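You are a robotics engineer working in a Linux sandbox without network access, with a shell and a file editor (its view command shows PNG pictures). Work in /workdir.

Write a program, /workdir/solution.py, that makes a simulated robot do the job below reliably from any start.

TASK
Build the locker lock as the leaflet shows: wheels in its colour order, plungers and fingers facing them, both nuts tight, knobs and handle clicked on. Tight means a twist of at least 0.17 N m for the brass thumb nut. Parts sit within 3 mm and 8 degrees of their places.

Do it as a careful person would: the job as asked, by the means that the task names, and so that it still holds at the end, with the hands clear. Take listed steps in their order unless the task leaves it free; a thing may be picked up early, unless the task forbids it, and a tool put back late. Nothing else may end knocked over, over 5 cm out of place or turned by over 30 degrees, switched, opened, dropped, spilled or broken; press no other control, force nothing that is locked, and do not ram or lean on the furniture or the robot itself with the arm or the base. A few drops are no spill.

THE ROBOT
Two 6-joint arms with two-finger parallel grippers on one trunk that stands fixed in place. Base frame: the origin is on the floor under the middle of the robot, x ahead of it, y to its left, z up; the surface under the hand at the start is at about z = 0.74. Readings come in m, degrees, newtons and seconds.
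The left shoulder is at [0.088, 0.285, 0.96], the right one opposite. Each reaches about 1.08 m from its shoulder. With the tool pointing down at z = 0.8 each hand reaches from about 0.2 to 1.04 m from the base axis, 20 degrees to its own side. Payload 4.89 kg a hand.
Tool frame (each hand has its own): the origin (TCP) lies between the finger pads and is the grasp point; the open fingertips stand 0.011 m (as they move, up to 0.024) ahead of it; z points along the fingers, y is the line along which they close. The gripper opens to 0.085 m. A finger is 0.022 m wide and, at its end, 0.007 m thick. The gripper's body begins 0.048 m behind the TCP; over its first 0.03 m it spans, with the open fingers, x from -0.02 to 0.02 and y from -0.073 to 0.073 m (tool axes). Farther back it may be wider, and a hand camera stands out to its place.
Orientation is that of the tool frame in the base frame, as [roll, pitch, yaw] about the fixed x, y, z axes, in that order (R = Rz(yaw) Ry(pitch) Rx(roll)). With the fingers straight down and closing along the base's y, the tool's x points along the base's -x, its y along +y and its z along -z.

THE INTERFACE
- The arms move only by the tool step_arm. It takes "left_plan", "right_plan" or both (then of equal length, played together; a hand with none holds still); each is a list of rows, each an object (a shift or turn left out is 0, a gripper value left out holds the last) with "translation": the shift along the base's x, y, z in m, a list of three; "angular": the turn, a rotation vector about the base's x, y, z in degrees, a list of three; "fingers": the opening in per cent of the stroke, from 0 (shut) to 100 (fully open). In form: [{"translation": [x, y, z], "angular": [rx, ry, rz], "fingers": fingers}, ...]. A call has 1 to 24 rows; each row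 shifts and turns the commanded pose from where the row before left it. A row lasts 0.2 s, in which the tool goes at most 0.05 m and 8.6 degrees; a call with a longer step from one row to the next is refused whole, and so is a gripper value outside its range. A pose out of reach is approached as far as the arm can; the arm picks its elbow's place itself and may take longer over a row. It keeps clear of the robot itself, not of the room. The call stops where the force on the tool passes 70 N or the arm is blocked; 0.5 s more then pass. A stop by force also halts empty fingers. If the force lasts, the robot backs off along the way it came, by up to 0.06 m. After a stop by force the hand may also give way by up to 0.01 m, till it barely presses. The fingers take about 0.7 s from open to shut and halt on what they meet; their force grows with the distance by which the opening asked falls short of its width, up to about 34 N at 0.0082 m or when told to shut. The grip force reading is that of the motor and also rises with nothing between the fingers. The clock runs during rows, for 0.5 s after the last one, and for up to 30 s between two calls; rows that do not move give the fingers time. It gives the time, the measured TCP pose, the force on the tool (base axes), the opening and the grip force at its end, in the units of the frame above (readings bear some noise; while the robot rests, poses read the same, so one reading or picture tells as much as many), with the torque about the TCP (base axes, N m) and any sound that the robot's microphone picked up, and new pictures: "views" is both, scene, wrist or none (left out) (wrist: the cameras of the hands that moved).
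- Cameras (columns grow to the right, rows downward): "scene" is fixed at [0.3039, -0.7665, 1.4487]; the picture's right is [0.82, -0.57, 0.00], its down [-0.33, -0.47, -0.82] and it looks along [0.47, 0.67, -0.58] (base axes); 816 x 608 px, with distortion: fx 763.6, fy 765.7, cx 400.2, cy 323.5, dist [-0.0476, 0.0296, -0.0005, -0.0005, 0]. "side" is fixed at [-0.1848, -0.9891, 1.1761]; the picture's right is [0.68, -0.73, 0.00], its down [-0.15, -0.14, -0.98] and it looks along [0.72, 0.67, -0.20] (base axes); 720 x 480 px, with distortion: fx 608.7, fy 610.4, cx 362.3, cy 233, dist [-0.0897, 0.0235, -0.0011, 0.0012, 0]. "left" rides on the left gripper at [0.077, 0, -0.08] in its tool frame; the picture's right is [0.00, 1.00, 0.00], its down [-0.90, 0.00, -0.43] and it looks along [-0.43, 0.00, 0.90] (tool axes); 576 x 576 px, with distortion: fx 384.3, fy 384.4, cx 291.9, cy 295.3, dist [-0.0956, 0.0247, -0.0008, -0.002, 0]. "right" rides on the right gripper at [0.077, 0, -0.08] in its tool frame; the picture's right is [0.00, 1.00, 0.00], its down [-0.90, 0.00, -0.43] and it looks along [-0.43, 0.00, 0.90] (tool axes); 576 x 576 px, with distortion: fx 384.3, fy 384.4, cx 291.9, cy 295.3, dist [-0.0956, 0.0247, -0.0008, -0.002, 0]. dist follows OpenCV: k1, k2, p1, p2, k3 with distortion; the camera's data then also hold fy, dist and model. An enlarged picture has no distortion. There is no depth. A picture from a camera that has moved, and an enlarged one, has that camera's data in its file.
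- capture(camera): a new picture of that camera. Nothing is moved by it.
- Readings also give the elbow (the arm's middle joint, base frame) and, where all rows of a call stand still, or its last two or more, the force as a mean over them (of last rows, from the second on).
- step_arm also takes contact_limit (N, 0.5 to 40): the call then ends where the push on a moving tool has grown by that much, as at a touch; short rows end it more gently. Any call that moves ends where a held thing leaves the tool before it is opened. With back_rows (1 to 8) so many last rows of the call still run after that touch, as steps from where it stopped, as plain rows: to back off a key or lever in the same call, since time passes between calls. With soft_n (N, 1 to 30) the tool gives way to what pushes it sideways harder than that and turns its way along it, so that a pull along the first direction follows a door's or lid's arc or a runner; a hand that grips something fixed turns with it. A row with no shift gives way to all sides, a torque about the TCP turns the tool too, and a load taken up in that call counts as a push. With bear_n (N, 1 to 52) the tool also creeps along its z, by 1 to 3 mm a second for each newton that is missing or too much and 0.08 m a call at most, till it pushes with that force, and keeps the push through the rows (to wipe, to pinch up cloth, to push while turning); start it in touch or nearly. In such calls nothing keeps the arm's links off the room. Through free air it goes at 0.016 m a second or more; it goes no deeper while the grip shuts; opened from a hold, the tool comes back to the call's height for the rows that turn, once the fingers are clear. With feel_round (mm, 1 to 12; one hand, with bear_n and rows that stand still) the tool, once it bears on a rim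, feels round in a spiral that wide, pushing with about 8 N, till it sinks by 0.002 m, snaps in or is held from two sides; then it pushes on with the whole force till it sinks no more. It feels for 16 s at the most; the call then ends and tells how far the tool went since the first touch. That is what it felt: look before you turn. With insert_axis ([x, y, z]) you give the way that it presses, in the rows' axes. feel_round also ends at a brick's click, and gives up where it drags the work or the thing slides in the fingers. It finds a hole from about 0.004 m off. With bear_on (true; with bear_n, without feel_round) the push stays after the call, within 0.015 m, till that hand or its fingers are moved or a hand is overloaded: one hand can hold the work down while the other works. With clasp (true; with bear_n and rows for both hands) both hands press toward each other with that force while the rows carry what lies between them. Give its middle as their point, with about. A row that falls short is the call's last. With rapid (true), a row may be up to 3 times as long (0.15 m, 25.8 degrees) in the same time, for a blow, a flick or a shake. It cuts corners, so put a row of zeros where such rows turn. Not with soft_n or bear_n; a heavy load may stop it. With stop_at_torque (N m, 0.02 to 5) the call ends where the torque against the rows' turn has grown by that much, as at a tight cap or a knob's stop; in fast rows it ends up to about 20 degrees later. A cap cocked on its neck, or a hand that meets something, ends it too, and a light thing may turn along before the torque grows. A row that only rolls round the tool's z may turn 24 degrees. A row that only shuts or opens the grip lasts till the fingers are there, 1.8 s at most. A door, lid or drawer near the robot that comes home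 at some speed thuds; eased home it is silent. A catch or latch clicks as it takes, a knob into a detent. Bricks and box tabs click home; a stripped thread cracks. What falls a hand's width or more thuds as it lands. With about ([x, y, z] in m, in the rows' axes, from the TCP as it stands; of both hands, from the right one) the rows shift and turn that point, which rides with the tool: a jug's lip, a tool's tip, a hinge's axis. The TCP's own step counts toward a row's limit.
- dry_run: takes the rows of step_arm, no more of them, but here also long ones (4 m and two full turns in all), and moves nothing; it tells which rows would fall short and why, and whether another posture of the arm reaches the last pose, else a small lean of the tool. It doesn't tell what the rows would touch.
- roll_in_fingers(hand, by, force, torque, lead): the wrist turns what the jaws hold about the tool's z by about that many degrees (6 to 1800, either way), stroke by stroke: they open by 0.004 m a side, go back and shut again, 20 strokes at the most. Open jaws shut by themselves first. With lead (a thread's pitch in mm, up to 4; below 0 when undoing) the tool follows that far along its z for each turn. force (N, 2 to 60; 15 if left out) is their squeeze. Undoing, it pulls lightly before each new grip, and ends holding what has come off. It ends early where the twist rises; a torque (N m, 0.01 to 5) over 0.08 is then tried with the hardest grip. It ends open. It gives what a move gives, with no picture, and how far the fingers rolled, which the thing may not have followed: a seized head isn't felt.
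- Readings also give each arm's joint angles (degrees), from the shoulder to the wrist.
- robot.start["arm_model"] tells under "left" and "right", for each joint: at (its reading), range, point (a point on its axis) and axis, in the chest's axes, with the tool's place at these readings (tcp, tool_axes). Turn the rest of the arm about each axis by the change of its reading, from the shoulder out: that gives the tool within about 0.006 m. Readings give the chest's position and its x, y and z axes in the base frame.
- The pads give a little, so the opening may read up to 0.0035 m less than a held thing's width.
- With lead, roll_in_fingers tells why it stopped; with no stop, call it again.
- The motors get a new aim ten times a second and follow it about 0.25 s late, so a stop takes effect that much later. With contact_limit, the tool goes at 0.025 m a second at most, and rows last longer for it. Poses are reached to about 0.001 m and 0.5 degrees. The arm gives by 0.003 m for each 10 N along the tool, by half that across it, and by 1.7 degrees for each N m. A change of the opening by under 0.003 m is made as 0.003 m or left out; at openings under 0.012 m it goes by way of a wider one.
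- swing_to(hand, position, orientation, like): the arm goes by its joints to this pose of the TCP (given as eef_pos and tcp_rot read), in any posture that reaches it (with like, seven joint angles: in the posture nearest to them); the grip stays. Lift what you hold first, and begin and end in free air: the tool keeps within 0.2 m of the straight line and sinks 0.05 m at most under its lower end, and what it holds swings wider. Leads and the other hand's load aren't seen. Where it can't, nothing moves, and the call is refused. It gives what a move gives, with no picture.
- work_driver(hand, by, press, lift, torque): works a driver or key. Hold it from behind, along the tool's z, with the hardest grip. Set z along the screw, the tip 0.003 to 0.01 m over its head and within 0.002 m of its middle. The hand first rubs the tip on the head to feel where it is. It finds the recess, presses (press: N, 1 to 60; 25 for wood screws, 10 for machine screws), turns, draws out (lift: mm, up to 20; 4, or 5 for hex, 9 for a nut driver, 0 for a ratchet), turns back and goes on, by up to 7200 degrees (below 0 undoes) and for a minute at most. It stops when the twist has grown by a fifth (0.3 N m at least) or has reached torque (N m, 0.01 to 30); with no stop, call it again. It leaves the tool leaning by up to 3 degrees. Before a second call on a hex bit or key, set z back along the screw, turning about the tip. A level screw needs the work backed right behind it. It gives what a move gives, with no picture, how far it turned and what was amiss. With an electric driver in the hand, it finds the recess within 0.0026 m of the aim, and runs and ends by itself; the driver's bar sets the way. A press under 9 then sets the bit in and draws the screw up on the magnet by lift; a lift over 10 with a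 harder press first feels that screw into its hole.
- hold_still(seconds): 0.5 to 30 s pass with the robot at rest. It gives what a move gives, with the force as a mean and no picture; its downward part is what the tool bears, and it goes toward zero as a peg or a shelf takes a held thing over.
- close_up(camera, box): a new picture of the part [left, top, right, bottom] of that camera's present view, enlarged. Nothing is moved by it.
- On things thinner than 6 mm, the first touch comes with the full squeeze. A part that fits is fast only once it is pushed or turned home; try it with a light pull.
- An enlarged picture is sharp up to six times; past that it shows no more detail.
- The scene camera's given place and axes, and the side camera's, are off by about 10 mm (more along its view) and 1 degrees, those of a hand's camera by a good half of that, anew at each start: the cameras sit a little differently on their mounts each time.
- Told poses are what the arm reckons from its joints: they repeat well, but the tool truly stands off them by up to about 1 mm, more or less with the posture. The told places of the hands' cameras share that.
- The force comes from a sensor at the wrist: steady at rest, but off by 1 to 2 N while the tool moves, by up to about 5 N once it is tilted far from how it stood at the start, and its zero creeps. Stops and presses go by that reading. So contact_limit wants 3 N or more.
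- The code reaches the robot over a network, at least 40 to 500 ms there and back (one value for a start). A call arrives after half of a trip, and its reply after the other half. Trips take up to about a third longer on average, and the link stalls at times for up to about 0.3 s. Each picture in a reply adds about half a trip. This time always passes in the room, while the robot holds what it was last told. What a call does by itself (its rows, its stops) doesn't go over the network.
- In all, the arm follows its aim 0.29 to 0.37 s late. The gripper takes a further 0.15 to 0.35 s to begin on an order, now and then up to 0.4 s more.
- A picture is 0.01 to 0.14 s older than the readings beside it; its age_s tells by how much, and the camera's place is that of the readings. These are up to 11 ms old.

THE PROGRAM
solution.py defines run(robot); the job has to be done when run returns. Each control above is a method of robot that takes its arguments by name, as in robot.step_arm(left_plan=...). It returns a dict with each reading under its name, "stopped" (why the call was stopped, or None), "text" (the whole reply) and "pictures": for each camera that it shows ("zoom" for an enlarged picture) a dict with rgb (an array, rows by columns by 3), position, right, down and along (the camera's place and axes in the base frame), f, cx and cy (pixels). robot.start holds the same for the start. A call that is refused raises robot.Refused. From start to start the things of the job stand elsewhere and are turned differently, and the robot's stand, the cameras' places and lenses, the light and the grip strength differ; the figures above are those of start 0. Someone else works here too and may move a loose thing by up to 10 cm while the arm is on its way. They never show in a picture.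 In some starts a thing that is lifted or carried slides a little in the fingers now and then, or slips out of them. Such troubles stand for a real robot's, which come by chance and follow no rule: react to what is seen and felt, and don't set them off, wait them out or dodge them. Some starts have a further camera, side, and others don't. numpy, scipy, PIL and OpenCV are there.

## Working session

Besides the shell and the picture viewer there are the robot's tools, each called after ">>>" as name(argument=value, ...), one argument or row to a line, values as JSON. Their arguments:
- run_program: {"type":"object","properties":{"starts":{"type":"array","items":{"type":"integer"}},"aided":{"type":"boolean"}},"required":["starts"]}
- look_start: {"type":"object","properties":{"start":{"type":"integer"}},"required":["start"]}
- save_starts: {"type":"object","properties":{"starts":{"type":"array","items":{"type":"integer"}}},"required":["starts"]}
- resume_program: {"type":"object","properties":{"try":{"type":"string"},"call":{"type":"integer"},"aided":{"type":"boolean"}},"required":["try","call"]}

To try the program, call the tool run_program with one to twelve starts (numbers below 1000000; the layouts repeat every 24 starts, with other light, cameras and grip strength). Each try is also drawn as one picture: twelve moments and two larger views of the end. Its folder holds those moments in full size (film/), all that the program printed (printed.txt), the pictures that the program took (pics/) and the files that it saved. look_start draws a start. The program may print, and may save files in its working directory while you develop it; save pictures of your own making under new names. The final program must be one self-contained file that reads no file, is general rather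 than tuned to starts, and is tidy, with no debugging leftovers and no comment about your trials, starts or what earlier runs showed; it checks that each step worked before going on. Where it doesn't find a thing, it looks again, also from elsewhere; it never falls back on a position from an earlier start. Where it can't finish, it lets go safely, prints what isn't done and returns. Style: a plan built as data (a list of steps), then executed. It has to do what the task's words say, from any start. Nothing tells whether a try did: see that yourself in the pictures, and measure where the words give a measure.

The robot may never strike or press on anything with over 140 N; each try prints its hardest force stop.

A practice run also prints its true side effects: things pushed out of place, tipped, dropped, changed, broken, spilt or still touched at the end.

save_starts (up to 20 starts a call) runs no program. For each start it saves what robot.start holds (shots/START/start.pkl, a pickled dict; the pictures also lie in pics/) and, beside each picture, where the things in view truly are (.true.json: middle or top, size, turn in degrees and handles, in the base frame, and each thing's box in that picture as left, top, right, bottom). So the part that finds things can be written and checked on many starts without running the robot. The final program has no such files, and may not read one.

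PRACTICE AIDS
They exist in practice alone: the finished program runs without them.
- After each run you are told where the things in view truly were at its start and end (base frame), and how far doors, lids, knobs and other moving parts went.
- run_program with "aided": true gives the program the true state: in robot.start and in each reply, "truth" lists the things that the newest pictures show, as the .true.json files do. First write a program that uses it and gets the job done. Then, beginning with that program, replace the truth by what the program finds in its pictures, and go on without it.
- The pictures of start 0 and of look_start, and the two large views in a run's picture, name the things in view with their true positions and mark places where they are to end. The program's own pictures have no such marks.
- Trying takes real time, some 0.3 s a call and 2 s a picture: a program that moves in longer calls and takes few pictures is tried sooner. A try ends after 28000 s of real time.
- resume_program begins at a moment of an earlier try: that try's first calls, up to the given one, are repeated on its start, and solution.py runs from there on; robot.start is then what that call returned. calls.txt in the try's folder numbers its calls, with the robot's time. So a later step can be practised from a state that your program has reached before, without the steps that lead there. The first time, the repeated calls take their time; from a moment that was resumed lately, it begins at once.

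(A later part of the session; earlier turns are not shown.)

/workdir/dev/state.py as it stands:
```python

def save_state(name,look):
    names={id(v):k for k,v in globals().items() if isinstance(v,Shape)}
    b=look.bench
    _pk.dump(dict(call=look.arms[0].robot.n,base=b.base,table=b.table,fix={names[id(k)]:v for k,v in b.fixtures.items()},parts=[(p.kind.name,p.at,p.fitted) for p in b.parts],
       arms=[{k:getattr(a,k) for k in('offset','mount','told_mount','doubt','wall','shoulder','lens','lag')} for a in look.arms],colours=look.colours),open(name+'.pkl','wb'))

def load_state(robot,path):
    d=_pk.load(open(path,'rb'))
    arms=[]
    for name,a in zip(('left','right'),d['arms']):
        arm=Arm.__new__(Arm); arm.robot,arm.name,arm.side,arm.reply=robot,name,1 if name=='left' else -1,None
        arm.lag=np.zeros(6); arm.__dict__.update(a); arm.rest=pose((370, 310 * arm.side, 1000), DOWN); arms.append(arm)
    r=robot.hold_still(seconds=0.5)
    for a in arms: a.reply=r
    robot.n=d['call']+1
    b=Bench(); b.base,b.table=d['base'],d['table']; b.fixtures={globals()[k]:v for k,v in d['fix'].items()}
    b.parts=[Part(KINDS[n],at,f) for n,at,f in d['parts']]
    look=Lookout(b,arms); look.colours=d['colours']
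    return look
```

>>> run_program(
  starts=[12,13,14,15,16,17,18,19,20,21,22,23],
  aided=true,
)

```text
start 12: the program ran to its end; ended at 2011 s after 780 calls; force stops 0; side effects: none; picture: runs/017_start12/film.png
truly, at the start (base frame, m): white collar middle [0.701, 0.033, 0.744], turned 120.0 degrees; red code wheel middle [0.746, 0.346, 0.755], turned 39.0 degrees; green click spring middle [0.984, 0.397, 0.749], turned 115.0 degrees; white collar middle [0.954, 0.196, 0.744], turned -25.0 degrees; yellow code wheel middle [0.682, 0.246, 0.755], turned -52.0 degrees; green click spring middle [0.674, 0.389, 0.749], turned -19.0 degrees; white collar middle [1.041, 0.259, 0.744], turned 130.0 degrees; blue code wheel middle [0.654, 0.445, 0.755], turned 129.0 degrees; green click spring middle [0.779, 0.449, 0.749], turned 130.0 degrees; brass fence bar middle [0.883, 0.379, 0.747], turned -105.0 degrees; steel latch cam middle [0.646, 0.124, 0.76], turned 95.0 degrees; orange spacer middle [0.667, 0.077, 0.75], turned 144.0 degrees; orange spacer middle [0.721, -0.27, 0.75], turned -17.0 degrees; teal lock cover middle [0.988, -0.055, 0.757], turned -88.0 degrees; black number knob middle [0.659, -0.314, 0.75], turned 93.0 degrees; black number knob middle [0.741, -0.092, 0.75], turned 37.0 degrees
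truly, at the end (base frame, m): white collar middle [0.85, 0.178, 0.766], turned 120.0 degrees; red code wheel middle [0.85, 0.178, 0.786], turned -90.0 degrees; green click spring middle [0.881, 0.116, 0.771], turned -90.0 degrees; white collar middle [0.85, 0.116, 0.766], turned -162.0 degrees; yellow code wheel middle [0.85, 0.115, 0.786], turned -91.0 degrees; green click spring middle [0.881, 0.178, 0.771], turned -90.0 degrees; white collar middle [0.85, 0.053, 0.766], turned -142.0 degrees; blue code wheel middle [0.85, 0.053, 0.786], turned -89.0 degrees; green click spring middle [0.881, 0.054, 0.771], turned -90.0 degrees; brass fence bar middle [0.819, 0.116, 0.769], turned -90.0 degrees; steel latch cam middle [0.875, -0.012, 0.782], turned -90.0 degrees; orange spacer middle [0.85, 0.228, 0.772], turned 87.0 degrees; orange spacer middle [0.85, -0.068, 0.772], turned 1.0 degrees; teal lock cover middle [0.85, 0.08, 0.785], turned -90.0 degrees; black number knob middle [0.85, 0.115, 0.8], turned -89.0 degrees; black number knob middle [0.85, 0.053, 0.8], turned -89.0 degrees

start 13: the program ran to its end; ended at 1326 s after 559 calls; force stops 0; side effects: none; picture: runs/017_start13/film.png
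truly, at the start (base frame, m): white collar middle [0.874, 0.221, 0.744], turned 167.0 degrees; red code wheel middle [0.94, 0.218, 0.755], turned 101.0 degrees; green click spring middle [0.974, 0.159, 0.749], turned -143.0 degrees; white collar middle [0.703, 0.098, 0.744], turned -178.0 degrees; yellow code wheel middle [0.735, 0.424, 0.755], turned 131.0 degrees; green click spring middle [0.926, 0.446, 0.749], turned -97.0 degrees; white collar middle [0.935, 0.353, 0.744], turned 17.0 degrees; blue code wheel middle [0.709, 0.155, 0.755], turned 58.0 degrees; green click spring middle [0.968, 0.46, 0.749], turned 101.0 degrees; brass fence bar middle [1.021, 0.37, 0.747], turned -99.0 degrees; steel latch cam middle [0.633, -0.02, 0.76], turned -95.0 degrees; orange spacer middle [0.742, -0.116, 0.75], turned 24.0 degrees; orange spacer middle [0.765, -0.281, 0.75], turned 118.0 degrees; teal lock cover middle [0.976, -0.197, 0.757], turned -89.0 degrees; black number knob middle [1.094, -0.273, 0.75], turned 81.0 degrees; black number knob middle [0.562, -0.219, 0.75], turned -22.0 degrees
truly, at the end (base frame, m): white collar middle [0.85, 0.077, 0.766], turned 152.0 degrees; red code wheel middle [0.85, 0.078, 0.786], turned -90.0 degrees; green click spring middle [0.88, 0.078, 0.771], turned -89.0 degrees; white collar middle [0.85, 0.016, 0.766], turned -171.0 degrees; yellow code wheel middle [0.85, 0.015, 0.786], turned -89.0 degrees; green click spring middle [0.881, -0.046, 0.771], turned -90.0 degrees; white collar middle [0.85, -0.046, 0.766], turned -7.0 degrees; blue code wheel middle [0.85, -0.046, 0.786], turned -90.0 degrees; green click spring middle [0.881, 0.015, 0.771], turned -90.0 degrees; brass fence bar middle [0.77, -0.013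, 0.747], turned -90.0 degrees; steel latch cam middle [0.875, -0.112, 0.782], turned -90.0 degrees; orange spacer middle [0.85, 0.127, 0.772], turned 39.0 degrees; orange spacer middle [0.85, -0.168, 0.772], turned 88.0 degrees; teal lock cover middle [0.976, -0.197, 0.757], turned -89.0 degrees; black number knob middle [1.094, -0.273, 0.75], turned 81.0 degrees; black number knob middle [0.562, -0.219, 0.75], turned -22.0 degrees
SKIPPED fence no fence can be gripped

start 14: the program ran to its end; ended at 2415 s after 933 calls; force stops 0; side effects: none; picture: runs/017_start14/film.png
truly, at the start (base frame, m): white collar middle [0.591, 0.323, 0.744], turned -53.0 degrees; red code wheel middle [0.692, 0.16, 0.755], turned 180.0 degrees; green click spring middle [0.967, 0.125, 0.749], turned -99.0 degrees; white collar middle [0.642, -0.012, 0.744], turned 141.0 degrees; yellow code wheel middle [0.875, 0.453, 0.755], turned -87.0 degrees; green click spring middle [0.715, 0.112, 0.749], turned -157.0 degrees; white collar middle [0.751, 0.5, 0.744], turned -131.0 degrees; blue code wheel middle [0.766, 0.407, 0.755], turned 29.0 degrees; green click spring middle [1.011, 0.096, 0.749], turned -65.0 degrees; brass fence bar middle [0.948, 0.312, 0.747], turned 75.0 degrees; steel latch cam middle [0.619, -0.343, 0.76], turned 74.0 degrees; orange spacer middle [0.692, -0.455, 0.75], turned -97.0 degrees; orange spacer middle [0.754, -0.296, 0.75], turned -26.0 degrees; teal lock cover middle [0.986, -0.18, 0.757], turned -87.0 degrees; black number knob middle [0.732, -0.21, 0.75], turned -58.0 degrees; black number knob middle [0.7, -0.021, 0.75], turned -141.0 degrees
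truly, at the end (base frame, m): white collar middle [0.85, 0.065, 0.766], turned -68.0 degrees; red code wheel middle [0.85, 0.128, 0.786], turned -89.0 degrees; green click spring middle [0.881, 0.127, 0.771], turned -90.0 degrees; white collar middle [0.85, 0.127, 0.766], turned 155.0 degrees; yellow code wheel middle [0.85, 0.065, 0.786], turned -89.0 degrees; green click spring middle [0.88, 0.065, 0.771], turned -89.0 degrees; white collar middle [0.85, 0.003, 0.766], turned -10.0 degrees; blue code wheel middle [0.85, 0.004, 0.786], turned -89.0 degrees; green click spring middle [0.881, 0.003, 0.771], turned -90.0 degrees; brass fence bar middle [0.819, 0.066, 0.769], turned -90.0 degrees; steel latch cam middle [0.875, -0.062, 0.782], turned -91.0 degrees; orange spacer middle [0.85, -0.118, 0.772], turned -66.0 degrees; orange spacer middle [0.85, 0.178, 0.772], turned -141.0 degrees; teal lock cover middle [0.849, 0.03, 0.785], turned -90.0 degrees; black number knob middle [0.85, 0.065, 0.8], turned -91.0 degrees; black number knob middle [0.85, 0.128, 0.8], turned -90.0 degrees

start 15: the program ran to its end; ended at 2066 s after 673 calls; force stops 0; side effects: none; picture: runs/017_start15/film.png
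truly, at the start (base frame, m): white collar middle [0.988, 0.069, 0.744], turned -154.0 degrees; red code wheel middle [0.815, 0.488, 0.755], turned -105.0 degrees; green click spring middle [0.836, 0.411, 0.749], turned -41.0 degrees; white collar middle [0.808, 0.34, 0.744], turned -155.0 degrees; yellow code wheel middle [0.946, 0.311, 0.755], turned 70.0 degrees; green click spring middle [0.962, 0.227, 0.749], turned 39.0 degrees; white collar middle [0.948, 0.178, 0.744], turned -64.0 degrees; blue code wheel middle [0.66, 0.231, 0.755], turned -169.0 degrees; green click spring middle [0.827, 0.24, 0.749], turned -165.0 degrees; brass fence bar middle [1.004, 0.379, 0.747], turned -90.0 degrees; steel latch cam middle [0.754, -0.185, 0.76], turned -77.0 degrees; orange spacer middle [0.607, -0.098, 0.75], turned 0.0 degrees; orange spacer middle [0.662, -0.403, 0.75], turned 171.0 degrees; teal lock cover middle [0.981, -0.132, 0.757], turned -98.0 degrees; black number knob middle [0.89, -0.381, 0.75], turned -32.0 degrees; black number knob middle [0.828, -0.327, 0.75], turned 150.0 degrees
truly, at the end (base frame, m): white collar middle [0.85, 0.004, 0.766], turned -18.0 degrees; red code wheel middle [0.85, 0.128, 0.786], turned -90.0 degrees; green click spring middle [0.88, 0.065, 0.771], turned -90.0 degrees; white collar middle [0.85, 0.066, 0.766], turned 160.0 degrees; yellow code wheel middle [0.85, 0.065, 0.786], turned -90.0 degrees; green click spring middle [0.88, 0.004, 0.771], turned -92.0 degrees; white collar middle [0.85, 0.128, 0.766], turned -65.0 degrees; blue code wheel middle [0.85, 0.004, 0.786], turned -90.0 degrees; green click spring middle [0.881, 0.128, 0.771], turned -90.0 degrees; brass fence bar middle [0.819, 0.066,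 0.769], turned -90.0 degrees; steel latch cam middle [0.875, -0.062, 0.782], turned -91.0 degrees; orange spacer middle [0.85, 0.177, 0.772], turned 14.0 degrees; orange spacer middle [0.85, -0.119, 0.772], turned -159.0 degrees; teal lock cover middle [0.948, -0.019, 0.75], turned -90.0 degrees; black number knob middle [0.89, -0.381, 0.75], turned -32.0 degrees; black number knob middle [0.828, -0.327, 0.75], turned 150.0 degrees
SKIPPED cover no cover can be gripped

start 16: the program ran to its end; ended at 5365 s after 1898 calls; force stops 0; side effects: none; picture: runs/017_start16/film.png
truly, at the start (base frame, m): white collar middle [1.031, 0.135, 0.744], turned 128.0 degrees; red code wheel middle [0.662, 0.211, 0.755], turned -90.0 degrees; green click spring middle [0.628, 0.126, 0.749], turned -122.0 degrees; white collar middle [0.747, -0.021, 0.744], turned 20.0 degrees; yellow code wheel middle [0.947, 0.343, 0.755], turned 78.0 degrees; green click spring middle [0.924, 0.24, 0.749], turned 11.0 degrees; white collar middle [1.028, 0.185, 0.744], turned -57.0 degrees; blue code wheel middle [1.0, 0.06, 0.755], turned -174.0 degrees; green click spring middle [0.847, 0.325, 0.749], turned -20.0 degrees; brass fence bar middle [1.057, 0.425, 0.747], turned 13.0 degrees; steel latch cam middle [0.71, 0.118, 0.76], turned 32.0 degrees; orange spacer middle [0.887, -0.203, 0.75], turned -127.0 degrees; orange spacer middle [0.799, -0.303, 0.75], turned -139.0 degrees; teal lock cover middle [0.994, -0.168, 0.757], turned -89.0 degrees; black number knob middle [0.827, -0.191, 0.75], turned 74.0 degrees; black number knob middle [0.916, -0.298, 0.75], turned 149.0 degrees
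truly, at the end (base frame, m): white collar middle [0.85, 0.004, 0.766], turned 49.0 degrees; red code wheel middle [0.85, 0.128, 0.786], turned -90.0 degrees; green click spring middle [0.881, 0.004, 0.771], turned -90.0 degrees; white collar middle [0.85, 0.128, 0.766], turned 22.0 degrees; yellow code wheel middle [0.85, 0.066, 0.786], turned -92.0 degrees; green click spring middle [0.88, 0.065, 0.771], turned -88.0 degrees; white collar middle [0.85, 0.066, 0.766], turned 33.0 degrees; blue code wheel middle [0.85, 0.004, 0.786], turned -90.0 degrees; green click spring middle [0.88, 0.127, 0.771], turned -90.0 degrees; brass fence bar middle [0.819, 0.066, 0.769], turned -90.0 degrees; steel latch cam middle [0.875, -0.062, 0.782], turned -90.0 degrees; orange spacer middle [0.85, 0.178, 0.772], turned 173.0 degrees; orange spacer middle [0.85, -0.118, 0.772], turned 136.0 degrees; teal lock cover middle [0.851, 0.03, 0.785], turned -90.0 degrees; black number knob middle [0.797, -0.208, 0.75], turned 89.0 degrees; black number knob middle [0.916, -0.298, 0.75], turned 149.0 degrees
SKIPPED knob tries

start 17: the program ran to its end; ended at 1478 s after 654 calls; force stops 0; side effects: none; picture: runs/017_start17/film.png
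truly, at the start (base frame, m): white collar middle [0.677, 0.177, 0.744], turned -120.0 degrees; red code wheel middle [0.881, 0.316, 0.755], turned -96.0 degrees; green click spring middle [0.681, 0.112, 0.749], turned 155.0 degrees; white collar middle [0.623, 0.371, 0.744], turned -60.0 degrees; yellow code wheel middle [1.029, 0.164, 0.755], turned 72.0 degrees; green click spring middle [1.01, 0.303, 0.749], turned -152.0 degrees; white collar middle [1.105, 0.43, 0.744], turned 169.0 degrees; blue code wheel middle [0.952, 0.186, 0.755], turned -102.0 degrees; green click spring middle [0.699, 0.302, 0.749], turned 81.0 degrees; brass fence bar middle [0.827, 0.555, 0.747], turned 96.0 degrees; steel latch cam middle [0.863, -0.273, 0.76], turned -52.0 degrees; orange spacer middle [0.917, -0.343, 0.75], turned 112.0 degrees; orange spacer middle [0.708, 0.015, 0.75], turned -96.0 degrees; teal lock cover middle [0.997, -0.136, 0.757], turned -90.0 degrees; black number knob middle [0.679, -0.099, 0.75], turned 72.0 degrees; black number knob middle [0.644, -0.247, 0.75], turned -55.0 degrees
truly, at the end (base frame, m): white collar middle [0.85, 0.178, 0.766], turned -160.0 degrees; red code wheel middle [0.85, 0.178, 0.786], turned -92.0 degrees; green click spring middle [0.881, 0.178, 0.771], turned -90.0 degrees; white collar middle [0.85, 0.116, 0.766], turned -93.0 degrees; yellow code wheel middle [0.85, 0.116, 0.786], turned -92.0 degrees; green click spring middle [0.883, 0.054, 0.775], turned -90.0 degrees; white collar middle [0.85, 0.054, 0.766], turned -108.0 degrees; blue code wheel middle [0.85, 0.054, 0.786], turned -89.0 degrees; green click spring middle [0.88, 0.116, 0.771], turned -90.0 degrees; brass fence bar middle [0.819, 0.116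, 0.769], turned -90.0 degrees; steel latch cam middle [0.874, -0.012, 0.782], turned -90.0 degrees; orange spacer middle [0.85, -0.068, 0.772], turned 127.0 degrees; orange spacer middle [0.85, 0.228, 0.772], turned -85.0 degrees; teal lock cover middle [0.945, 0.071, 0.752], turned -90.0 degrees; black number knob middle [0.679, -0.099, 0.75], turned 72.0 degrees; black number knob middle [0.644, -0.247, 0.75], turned -55.0 degrees
SKIPPED cover no cover can be gripped

start 18: the program ran to its end; ended at 1707 s after 641 calls; force stops 0; side effects: none; picture: runs/017_start18/film.png
truly, at the start (base frame, m): white collar middle [0.861, 0.249, 0.744], turned 146.0 degrees; red code wheel middle [0.879, 0.332, 0.755], turned 144.0 degrees; green click spring middle [0.981, 0.097, 0.749], turned 24.0 degrees; white collar middle [0.823, 0.425, 0.744], turned 113.0 degrees; yellow code wheel middle [0.675, 0.061, 0.755], turned -123.0 degrees; green click spring middle [0.645, 0.43, 0.749], turned 160.0 degrees; white collar middle [0.987, 0.422, 0.744], turned -45.0 degrees; blue code wheel middle [0.822, 0.48, 0.755], turned 27.0 degrees; green click spring middle [0.858, 0.386, 0.749], turned -7.0 degrees; brass fence bar middle [1.093, 0.342, 0.747], turned -168.0 degrees; steel latch cam middle [0.673, -0.037, 0.76], turned 12.0 degrees; orange spacer middle [0.695, -0.434, 0.75], turned -57.0 degrees; orange spacer middle [0.87, -0.239, 0.75], turned 83.0 degrees; teal lock cover middle [0.968, -0.15, 0.757], turned -100.0 degrees; black number knob middle [1.075, -0.249, 0.75], turned -76.0 degrees; black number knob middle [0.836, -0.394, 0.75], turned -67.0 degrees
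truly, at the end (base frame, m): white collar middle [0.85, 0.127, 0.766], turned 132.0 degrees; red code wheel middle [0.879, 0.332, 0.755], turned 144.0 degrees; green click spring middle [0.981, 0.097, 0.749], turned 24.0 degrees; white collar middle [0.85, 0.065, 0.766], turned 83.0 degrees; yellow code wheel middle [0.675, 0.061, 0.755], turned -123.0 degrees; green click spring middle [0.645, 0.43, 0.749], turned 160.0 degrees; white collar middle [0.883, 0.004, 0.77], turned -72.0 degrees; blue code wheel middle [0.822, 0.48, 0.755], turned 27.0 degrees; green click spring middle [0.858, 0.386, 0.749], turned -7.0 degrees; brass fence bar middle [1.093, 0.342, 0.747], turned -168.0 degrees; steel latch cam middle [0.673, -0.037, 0.76], turned 12.0 degrees; orange spacer middle [0.85, -0.119, 0.772], turned -27.0 degrees; orange spacer middle [0.85, 0.179, 0.772], turned 7.0 degrees; teal lock cover middle [0.968, -0.15, 0.757], turned -100.0 degrees; black number knob middle [1.075, -0.249, 0.75], turned -76.0 degrees; black number knob middle [0.836, -0.394, 0.75], turned -67.0 degrees
SKIPPED collar a collar is nowhere to be found

start 19: the program ran to its end; ended at 1157 s after 488 calls; force stops 0; side effects: none; picture: runs/017_start19/film.png
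truly, at the start (base frame, m): white collar middle [0.75, 0.34, 0.744], turned -176.0 degrees; red code wheel middle [0.719, 0.535, 0.755], turned -59.0 degrees; green click spring middle [0.807, 0.33, 0.749], turned -139.0 degrees; white collar middle [1.012, 0.33, 0.744], turned -167.0 degrees; yellow code wheel middle [0.678, 0.247, 0.755], turned 149.0 degrees; green click spring middle [0.836, 0.449, 0.749], turned -147.0 degrees; white collar middle [0.736, 0.131, 0.744], turned 6.0 degrees; blue code wheel middle [0.803, 0.572, 0.755], turned -3.0 degrees; green click spring middle [0.675, 0.364, 0.749], turned -70.0 degrees; brass fence bar middle [0.949, 0.376, 0.747], turned 85.0 degrees; steel latch cam middle [0.653, 0.085, 0.76], turned 62.0 degrees; orange spacer middle [0.902, -0.381, 0.75], turned 93.0 degrees; orange spacer middle [0.817, -0.339, 0.75], turned -59.0 degrees; teal lock cover middle [0.992, -0.12, 0.757], turned -89.0 degrees; black number knob middle [0.919, -0.247, 0.75], turned 167.0 degrees; black number knob middle [0.736, -0.017, 0.75], turned 170.0 degrees
truly, at the end (base frame, m): white collar middle [0.851, 0.116, 0.766], turned 169.0 degrees; red code wheel middle [0.85, 0.178, 0.786], turned -90.0 degrees; green click spring middle [1.052, 0.07, 0.747], turned -8.0 degrees; white collar middle [0.85, 0.054, 0.766], turned 104.0 degrees; yellow code wheel middle [0.85, 0.116, 0.786], turned -91.0 degrees; green click spring middle [0.88, 0.178, 0.771], turned -90.0 degrees; white collar middle [0.85, 0.178, 0.766], turned 6.0 degrees; blue code wheel middle [0.851, 0.054, 0.786], turned -91.0 degrees; green click spring middle [0.716, 0.126, 0.75], turned -128.0 degrees; brass fence bar middle [0.949, 0.376, 0.747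], turned 85.0 degrees; steel latch cam middle [0.653, 0.085, 0.76], turned 62.0 degrees; orange spacer middle [0.85, 0.228, 0.772], turned 29.0 degrees; orange spacer middle [0.85, -0.068, 0.772], turned -67.0 degrees; teal lock cover middle [0.992, -0.12, 0.757], turned -89.0 degrees; black number knob middle [0.919, -0.247, 0.75], turned 167.0 degrees; black number knob middle [0.736, -0.017, 0.75], turned 170.0 degrees
SKIPPED click spring tries

start 20: the program ran to its end; ended at 3822 s after 1058 calls; force stops 0; side effects: none; picture: runs/017_start20/film.png
truly, at the start (base frame, m): white collar middle [0.965, 0.067, 0.744], turned -154.0 degrees; red code wheel middle [1.076, 0.374, 0.755], turned -124.0 degrees; green click spring middle [0.682, 0.095, 0.749], turned -4.0 degrees; white collar middle [0.771, 0.369, 0.744], turned 14.0 degrees; yellow code wheel middle [0.762, 0.235, 0.755], turned 156.0 degrees; green click spring middle [0.869, 0.429, 0.749], turned -145.0 degrees; white collar middle [0.851, 0.289, 0.744], turned 38.0 degrees; blue code wheel middle [0.754, -0.034, 0.755], turned -83.0 degrees; green click spring middle [0.923, 0.345, 0.749], turned 125.0 degrees; brass fence bar middle [1.021, 0.108, 0.747], turned -89.0 degrees; steel latch cam middle [0.841, -0.463, 0.76], turned -99.0 degrees; orange spacer middle [1.063, -0.236, 0.75], turned -80.0 degrees; orange spacer middle [0.663, -0.193, 0.75], turned -127.0 degrees; teal lock cover middle [0.974, -0.18, 0.757], turned -92.0 degrees; black number knob middle [0.637, -0.239, 0.75], turned -162.0 degrees; black number knob middle [0.827, -0.165, 0.75], turned -55.0 degrees
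truly, at the end (base frame, m): white collar middle [0.85, 0.004, 0.766], turned -115.0 degrees; red code wheel middle [0.85, 0.128, 0.786], turned -90.0 degrees; green click spring middle [0.881, 0.128, 0.771], turned -90.0 degrees; white collar middle [0.851, 0.066, 0.766], turned -1.0 degrees; yellow code wheel middle [0.85, 0.066, 0.786], turned -91.0 degrees; green click spring middle [0.881, 0.066, 0.771], turned -90.0 degrees; white collar middle [0.85, 0.128, 0.766], turned 74.0 degrees; blue code wheel middle [0.85, 0.004, 0.786], turned -89.0 degrees; green click spring middle [0.881, 0.004, 0.771], turned -90.0 degrees; brass fence bar middle [0.791, 0.067, 0.766], turned -91.0 degrees; steel latch cam middle [0.874, -0.062, 0.782], turned -90.0 degrees; orange spacer middle [0.85, -0.118, 0.772], turned 3.0 degrees; orange spacer middle [0.85, 0.178, 0.772], turned -100.0 degrees; teal lock cover middle [0.974, -0.18, 0.757], turned -92.0 degrees; black number knob middle [0.637, -0.239, 0.75], turned -162.0 degrees; black number knob middle [0.826, -0.166, 0.75], turned -55.0 degrees
SKIPPED fence a fence is nowhere to be found

start 21: the program ran to its end; ended at 1964 s after 737 calls; force stops 0; side effects: none; picture: runs/017_start21/film.png
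truly, at the start (base frame, m): white collar middle [0.645, 0.116, 0.744], turned -163.0 degrees; red code wheel middle [0.841, 0.348, 0.755], turned -172.0 degrees; green click spring middle [0.978, 0.135, 0.749], turned 140.0 degrees; white collar middle [0.959, -0.032, 0.744], turned 1.0 degrees; yellow code wheel middle [1.01, 0.31, 0.755], turned -163.0 degrees; green click spring middle [0.733, -0.055, 0.749], turned 91.0 degrees; white collar middle [0.801, 0.208, 0.744], turned 62.0 degrees; blue code wheel middle [0.736, 0.097, 0.755], turned 157.0 degrees; green click spring middle [0.705, 0.198, 0.749], turned 141.0 degrees; brass fence bar middle [0.634, 0.303, 0.747], turned -45.0 degrees; steel latch cam middle [0.922, -0.455, 0.76], turned -49.0 degrees; orange spacer middle [0.722, -0.457, 0.75], turned -64.0 degrees; orange spacer middle [0.856, -0.244, 0.75], turned 84.0 degrees; teal lock cover middle [0.973, -0.238, 0.757], turned -98.0 degrees; black number knob middle [0.592, -0.358, 0.75], turned 40.0 degrees; black number knob middle [0.727, -0.289, 0.75], turned 158.0 degrees
truly, at the end (base frame, m): white collar middle [0.85, 0.016, 0.766], turned -164.0 degrees; red code wheel middle [0.85, 0.078, 0.786], turned -91.0 degrees; green click spring middle [0.881, -0.047, 0.771], turned -90.0 degrees; white collar middle [0.85, -0.046, 0.766], turned -119.0 degrees; yellow code wheel middle [0.85, 0.016, 0.786], turned -90.0 degrees; green click spring middle [0.881, 0.016, 0.771], turned -91.0 degrees; white collar middle [0.85, 0.078, 0.766], turned 48.0 degrees; blue code wheel middle [0.85, -0.046, 0.786], turned -90.0 degrees; green click spring middle [0.881, 0.078, 0.771], turned -91.0 degrees; brass fence bar middle [0.819, 0.015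, 0.769], turned -90.0 degrees; steel latch cam middle [0.874, -0.112, 0.782], turned -90.0 degrees; orange spacer middle [0.85, -0.169, 0.772], turned -151.0 degrees; orange spacer middle [0.85, 0.128, 0.772], turned -23.0 degrees; teal lock cover middle [0.85, -0.02, 0.785], turned -90.0 degrees; black number knob middle [0.85, -0.046, 0.8], turned -88.0 degrees; black number knob middle [0.85, 0.016, 0.8], turned -92.0 degrees

start 22: the program ran to its end; ended at 1846 s after 718 calls; force stops 0; side effects: none; picture: runs/017_start22/film.png
truly, at the start (base frame, m): white collar middle [0.829, 0.333, 0.744], turned -75.0 degrees; red code wheel middle [0.753, 0.354, 0.755], turned 6.0 degrees; green click spring middle [0.644, 0.146, 0.749], turned -75.0 degrees; white collar middle [0.665, 0.052, 0.744], turned -152.0 degrees; yellow code wheel middle [0.953, 0.201, 0.755], turned -109.0 degrees; green click spring middle [0.698, 0.189, 0.749], turned 29.0 degrees; white collar middle [0.985, 0.134, 0.744], turned -53.0 degrees; blue code wheel middle [0.991, -0.065, 0.755], turned -115.0 degrees; green click spring middle [0.749, 0.076, 0.749], turned -33.0 degrees; brass fence bar middle [1.018, 0.356, 0.747], turned 95.0 degrees; steel latch cam middle [0.805, -0.301, 0.76], turned 110.0 degrees; orange spacer middle [0.709, -0.168, 0.75], turned 180.0 degrees; orange spacer middle [0.601, -0.345, 0.75], turned -172.0 degrees; teal lock cover middle [1.0, -0.289, 0.757], turned -95.0 degrees; black number knob middle [0.825, -0.36, 0.75], turned 153.0 degrees; black number knob middle [0.731, -0.096, 0.75], turned -75.0 degrees
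truly, at the end (base frame, m): white collar middle [0.85, 0.016, 0.766], turned -55.0 degrees; red code wheel middle [0.85, 0.078, 0.786], turned -90.0 degrees; green click spring middle [0.881, 0.077, 0.771], turned -90.0 degrees; white collar middle [0.85, 0.078, 0.766], turned -153.0 degrees; yellow code wheel middle [0.85, 0.016, 0.786], turned -92.0 degrees; green click spring middle [0.88, -0.046, 0.771], turned -90.0 degrees; white collar middle [0.85, -0.046, 0.766], turned -52.0 degrees; blue code wheel middle [0.85, -0.046, 0.786], turned -90.0 degrees; green click spring middle [0.881, 0.016, 0.771], turned -90.0 degrees; brass fence bar middle [0.819, 0.016, 0.769], turned -90.0 degrees; steel latch cam middle [0.874, -0.112, 0.782], turned -91.0 degrees; orange spacer middle [0.85, -0.168, 0.772], turned 4.0 degrees; orange spacer middle [0.85, 0.128, 0.772], turned 99.0 degrees; teal lock cover middle [0.849, -0.02, 0.785], turned -90.0 degrees; black number knob middle [0.85, -0.046, 0.8], turned -92.0 degrees; black number knob middle [0.85, 0.078, 0.8], turned -89.0 degrees

start 23: the program ran to its end; ended at 1448 s after 586 calls; force stops 0; side effects: none; picture: runs/017_start23/film.png
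truly, at the start (base frame, m): white collar middle [0.763, 0.157, 0.744], turned -142.0 degrees; red code wheel middle [1.013, 0.426, 0.755], turned 120.0 degrees; green click spring middle [0.658, 0.02, 0.749], turned -75.0 degrees; white collar middle [0.666, 0.183, 0.744], turned 113.0 degrees; yellow code wheel middle [0.831, 0.298, 0.755], turned -124.0 degrees; green click spring middle [1.017, 0.374, 0.749], turned 75.0 degrees; white collar middle [0.652, 0.327, 0.744], turned 77.0 degrees; blue code wheel middle [0.889, 0.38, 0.755], turned 44.0 degrees; green click spring middle [0.627, 0.127, 0.749], turned -142.0 degrees; brass fence bar middle [0.986, 0.16, 0.747], turned 114.0 degrees; steel latch cam middle [0.707, 0.024, 0.76], turned -7.0 degrees; orange spacer middle [0.773, -0.398, 0.75], turned 135.0 degrees; orange spacer middle [0.658, -0.158, 0.75], turned 138.0 degrees; teal lock cover middle [0.995, -0.194, 0.757], turned -87.0 degrees; black number knob middle [0.755, -0.287, 0.75], turned 107.0 degrees; black number knob middle [0.755, -0.154, 0.75], turned -149.0 degrees
truly, at the end (base frame, m): white collar middle [0.85, 0.065, 0.766], turned 79.0 degrees; red code wheel middle [0.851, 0.128, 0.786], turned -90.0 degrees; green click spring middle [0.881, 0.127, 0.771], turned -89.0 degrees; white collar middle [0.85, 0.128, 0.766], turned 112.0 degrees; yellow code wheel middle [0.85, 0.065, 0.786], turned -89.0 degrees; green click spring middle [0.881, 0.004, 0.771], turned -90.0 degrees; white collar middle [0.85, 0.004, 0.766], turned 61.0 degrees; blue code wheel middle [0.85, 0.004, 0.786], turned -89.0 degrees; green click spring middle [0.881, 0.066, 0.771], turned -90.0 degrees; brass fence bar middle [0.722, 0.209,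 0.747], turned -86.0 degrees; steel latch cam middle [0.875, -0.062, 0.782], turned -90.0 degrees; orange spacer middle [0.85, -0.119, 0.772], turned -143.0 degrees; orange spacer middle [0.85, 0.178, 0.772], turned 152.0 degrees; teal lock cover middle [0.995, -0.194, 0.757], turned -87.0 degrees; black number knob middle [0.755, -0.287, 0.75], turned 107.0 degrees; black number knob middle [0.755, -0.154, 0.75], turned -149.0 degrees
SKIPPED fence tries
```

```bash
cd /workdir; ls; ls runs | tail -30; wc -l src/*.py; cat dev/build.sh
```

```text
__pycache__
dev
pics
runs
shots
solution.py
src
start0
tmp
013_start0
014_start0
015_start0
015_start1
015_start10
015_start11
015_start2
015_start3
015_start4
015_start5
015_start6
015_start7
015_start8
015_start9
016_start12
016_start13
016_start3
016_start9
017_start12
017_start13
017_start14
017_start15
017_start16
017_start17
017_start18
017_start19
017_start20
017_start21
017_start22
017_start23
  225 src/a_geom.py
  169 src/b_parts.py
  235 src/c_vision.py
  155 src/d_find.py
  159 src/e_arm.py
   88 src/f_bench.py
  220 src/g_plan.py
  278 src/h_survey.py
  237 src/i_work.py
  140 src/j_steps.py
 1906 total
#!/bin/bash
# build.sh [extra.py ...] : dev build with recorder ; build.sh final : plain
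cd /workdir
if [ "$1" = final ]; then cat src/[a-z]_*.py | grep -v '#D$' > solution.py; else cat src/[a-z]_*.py dev/state.py "$@" dev/rec.py > solution.py; fi
python3 -m py_compile solution.py && wc -l solution.py
```

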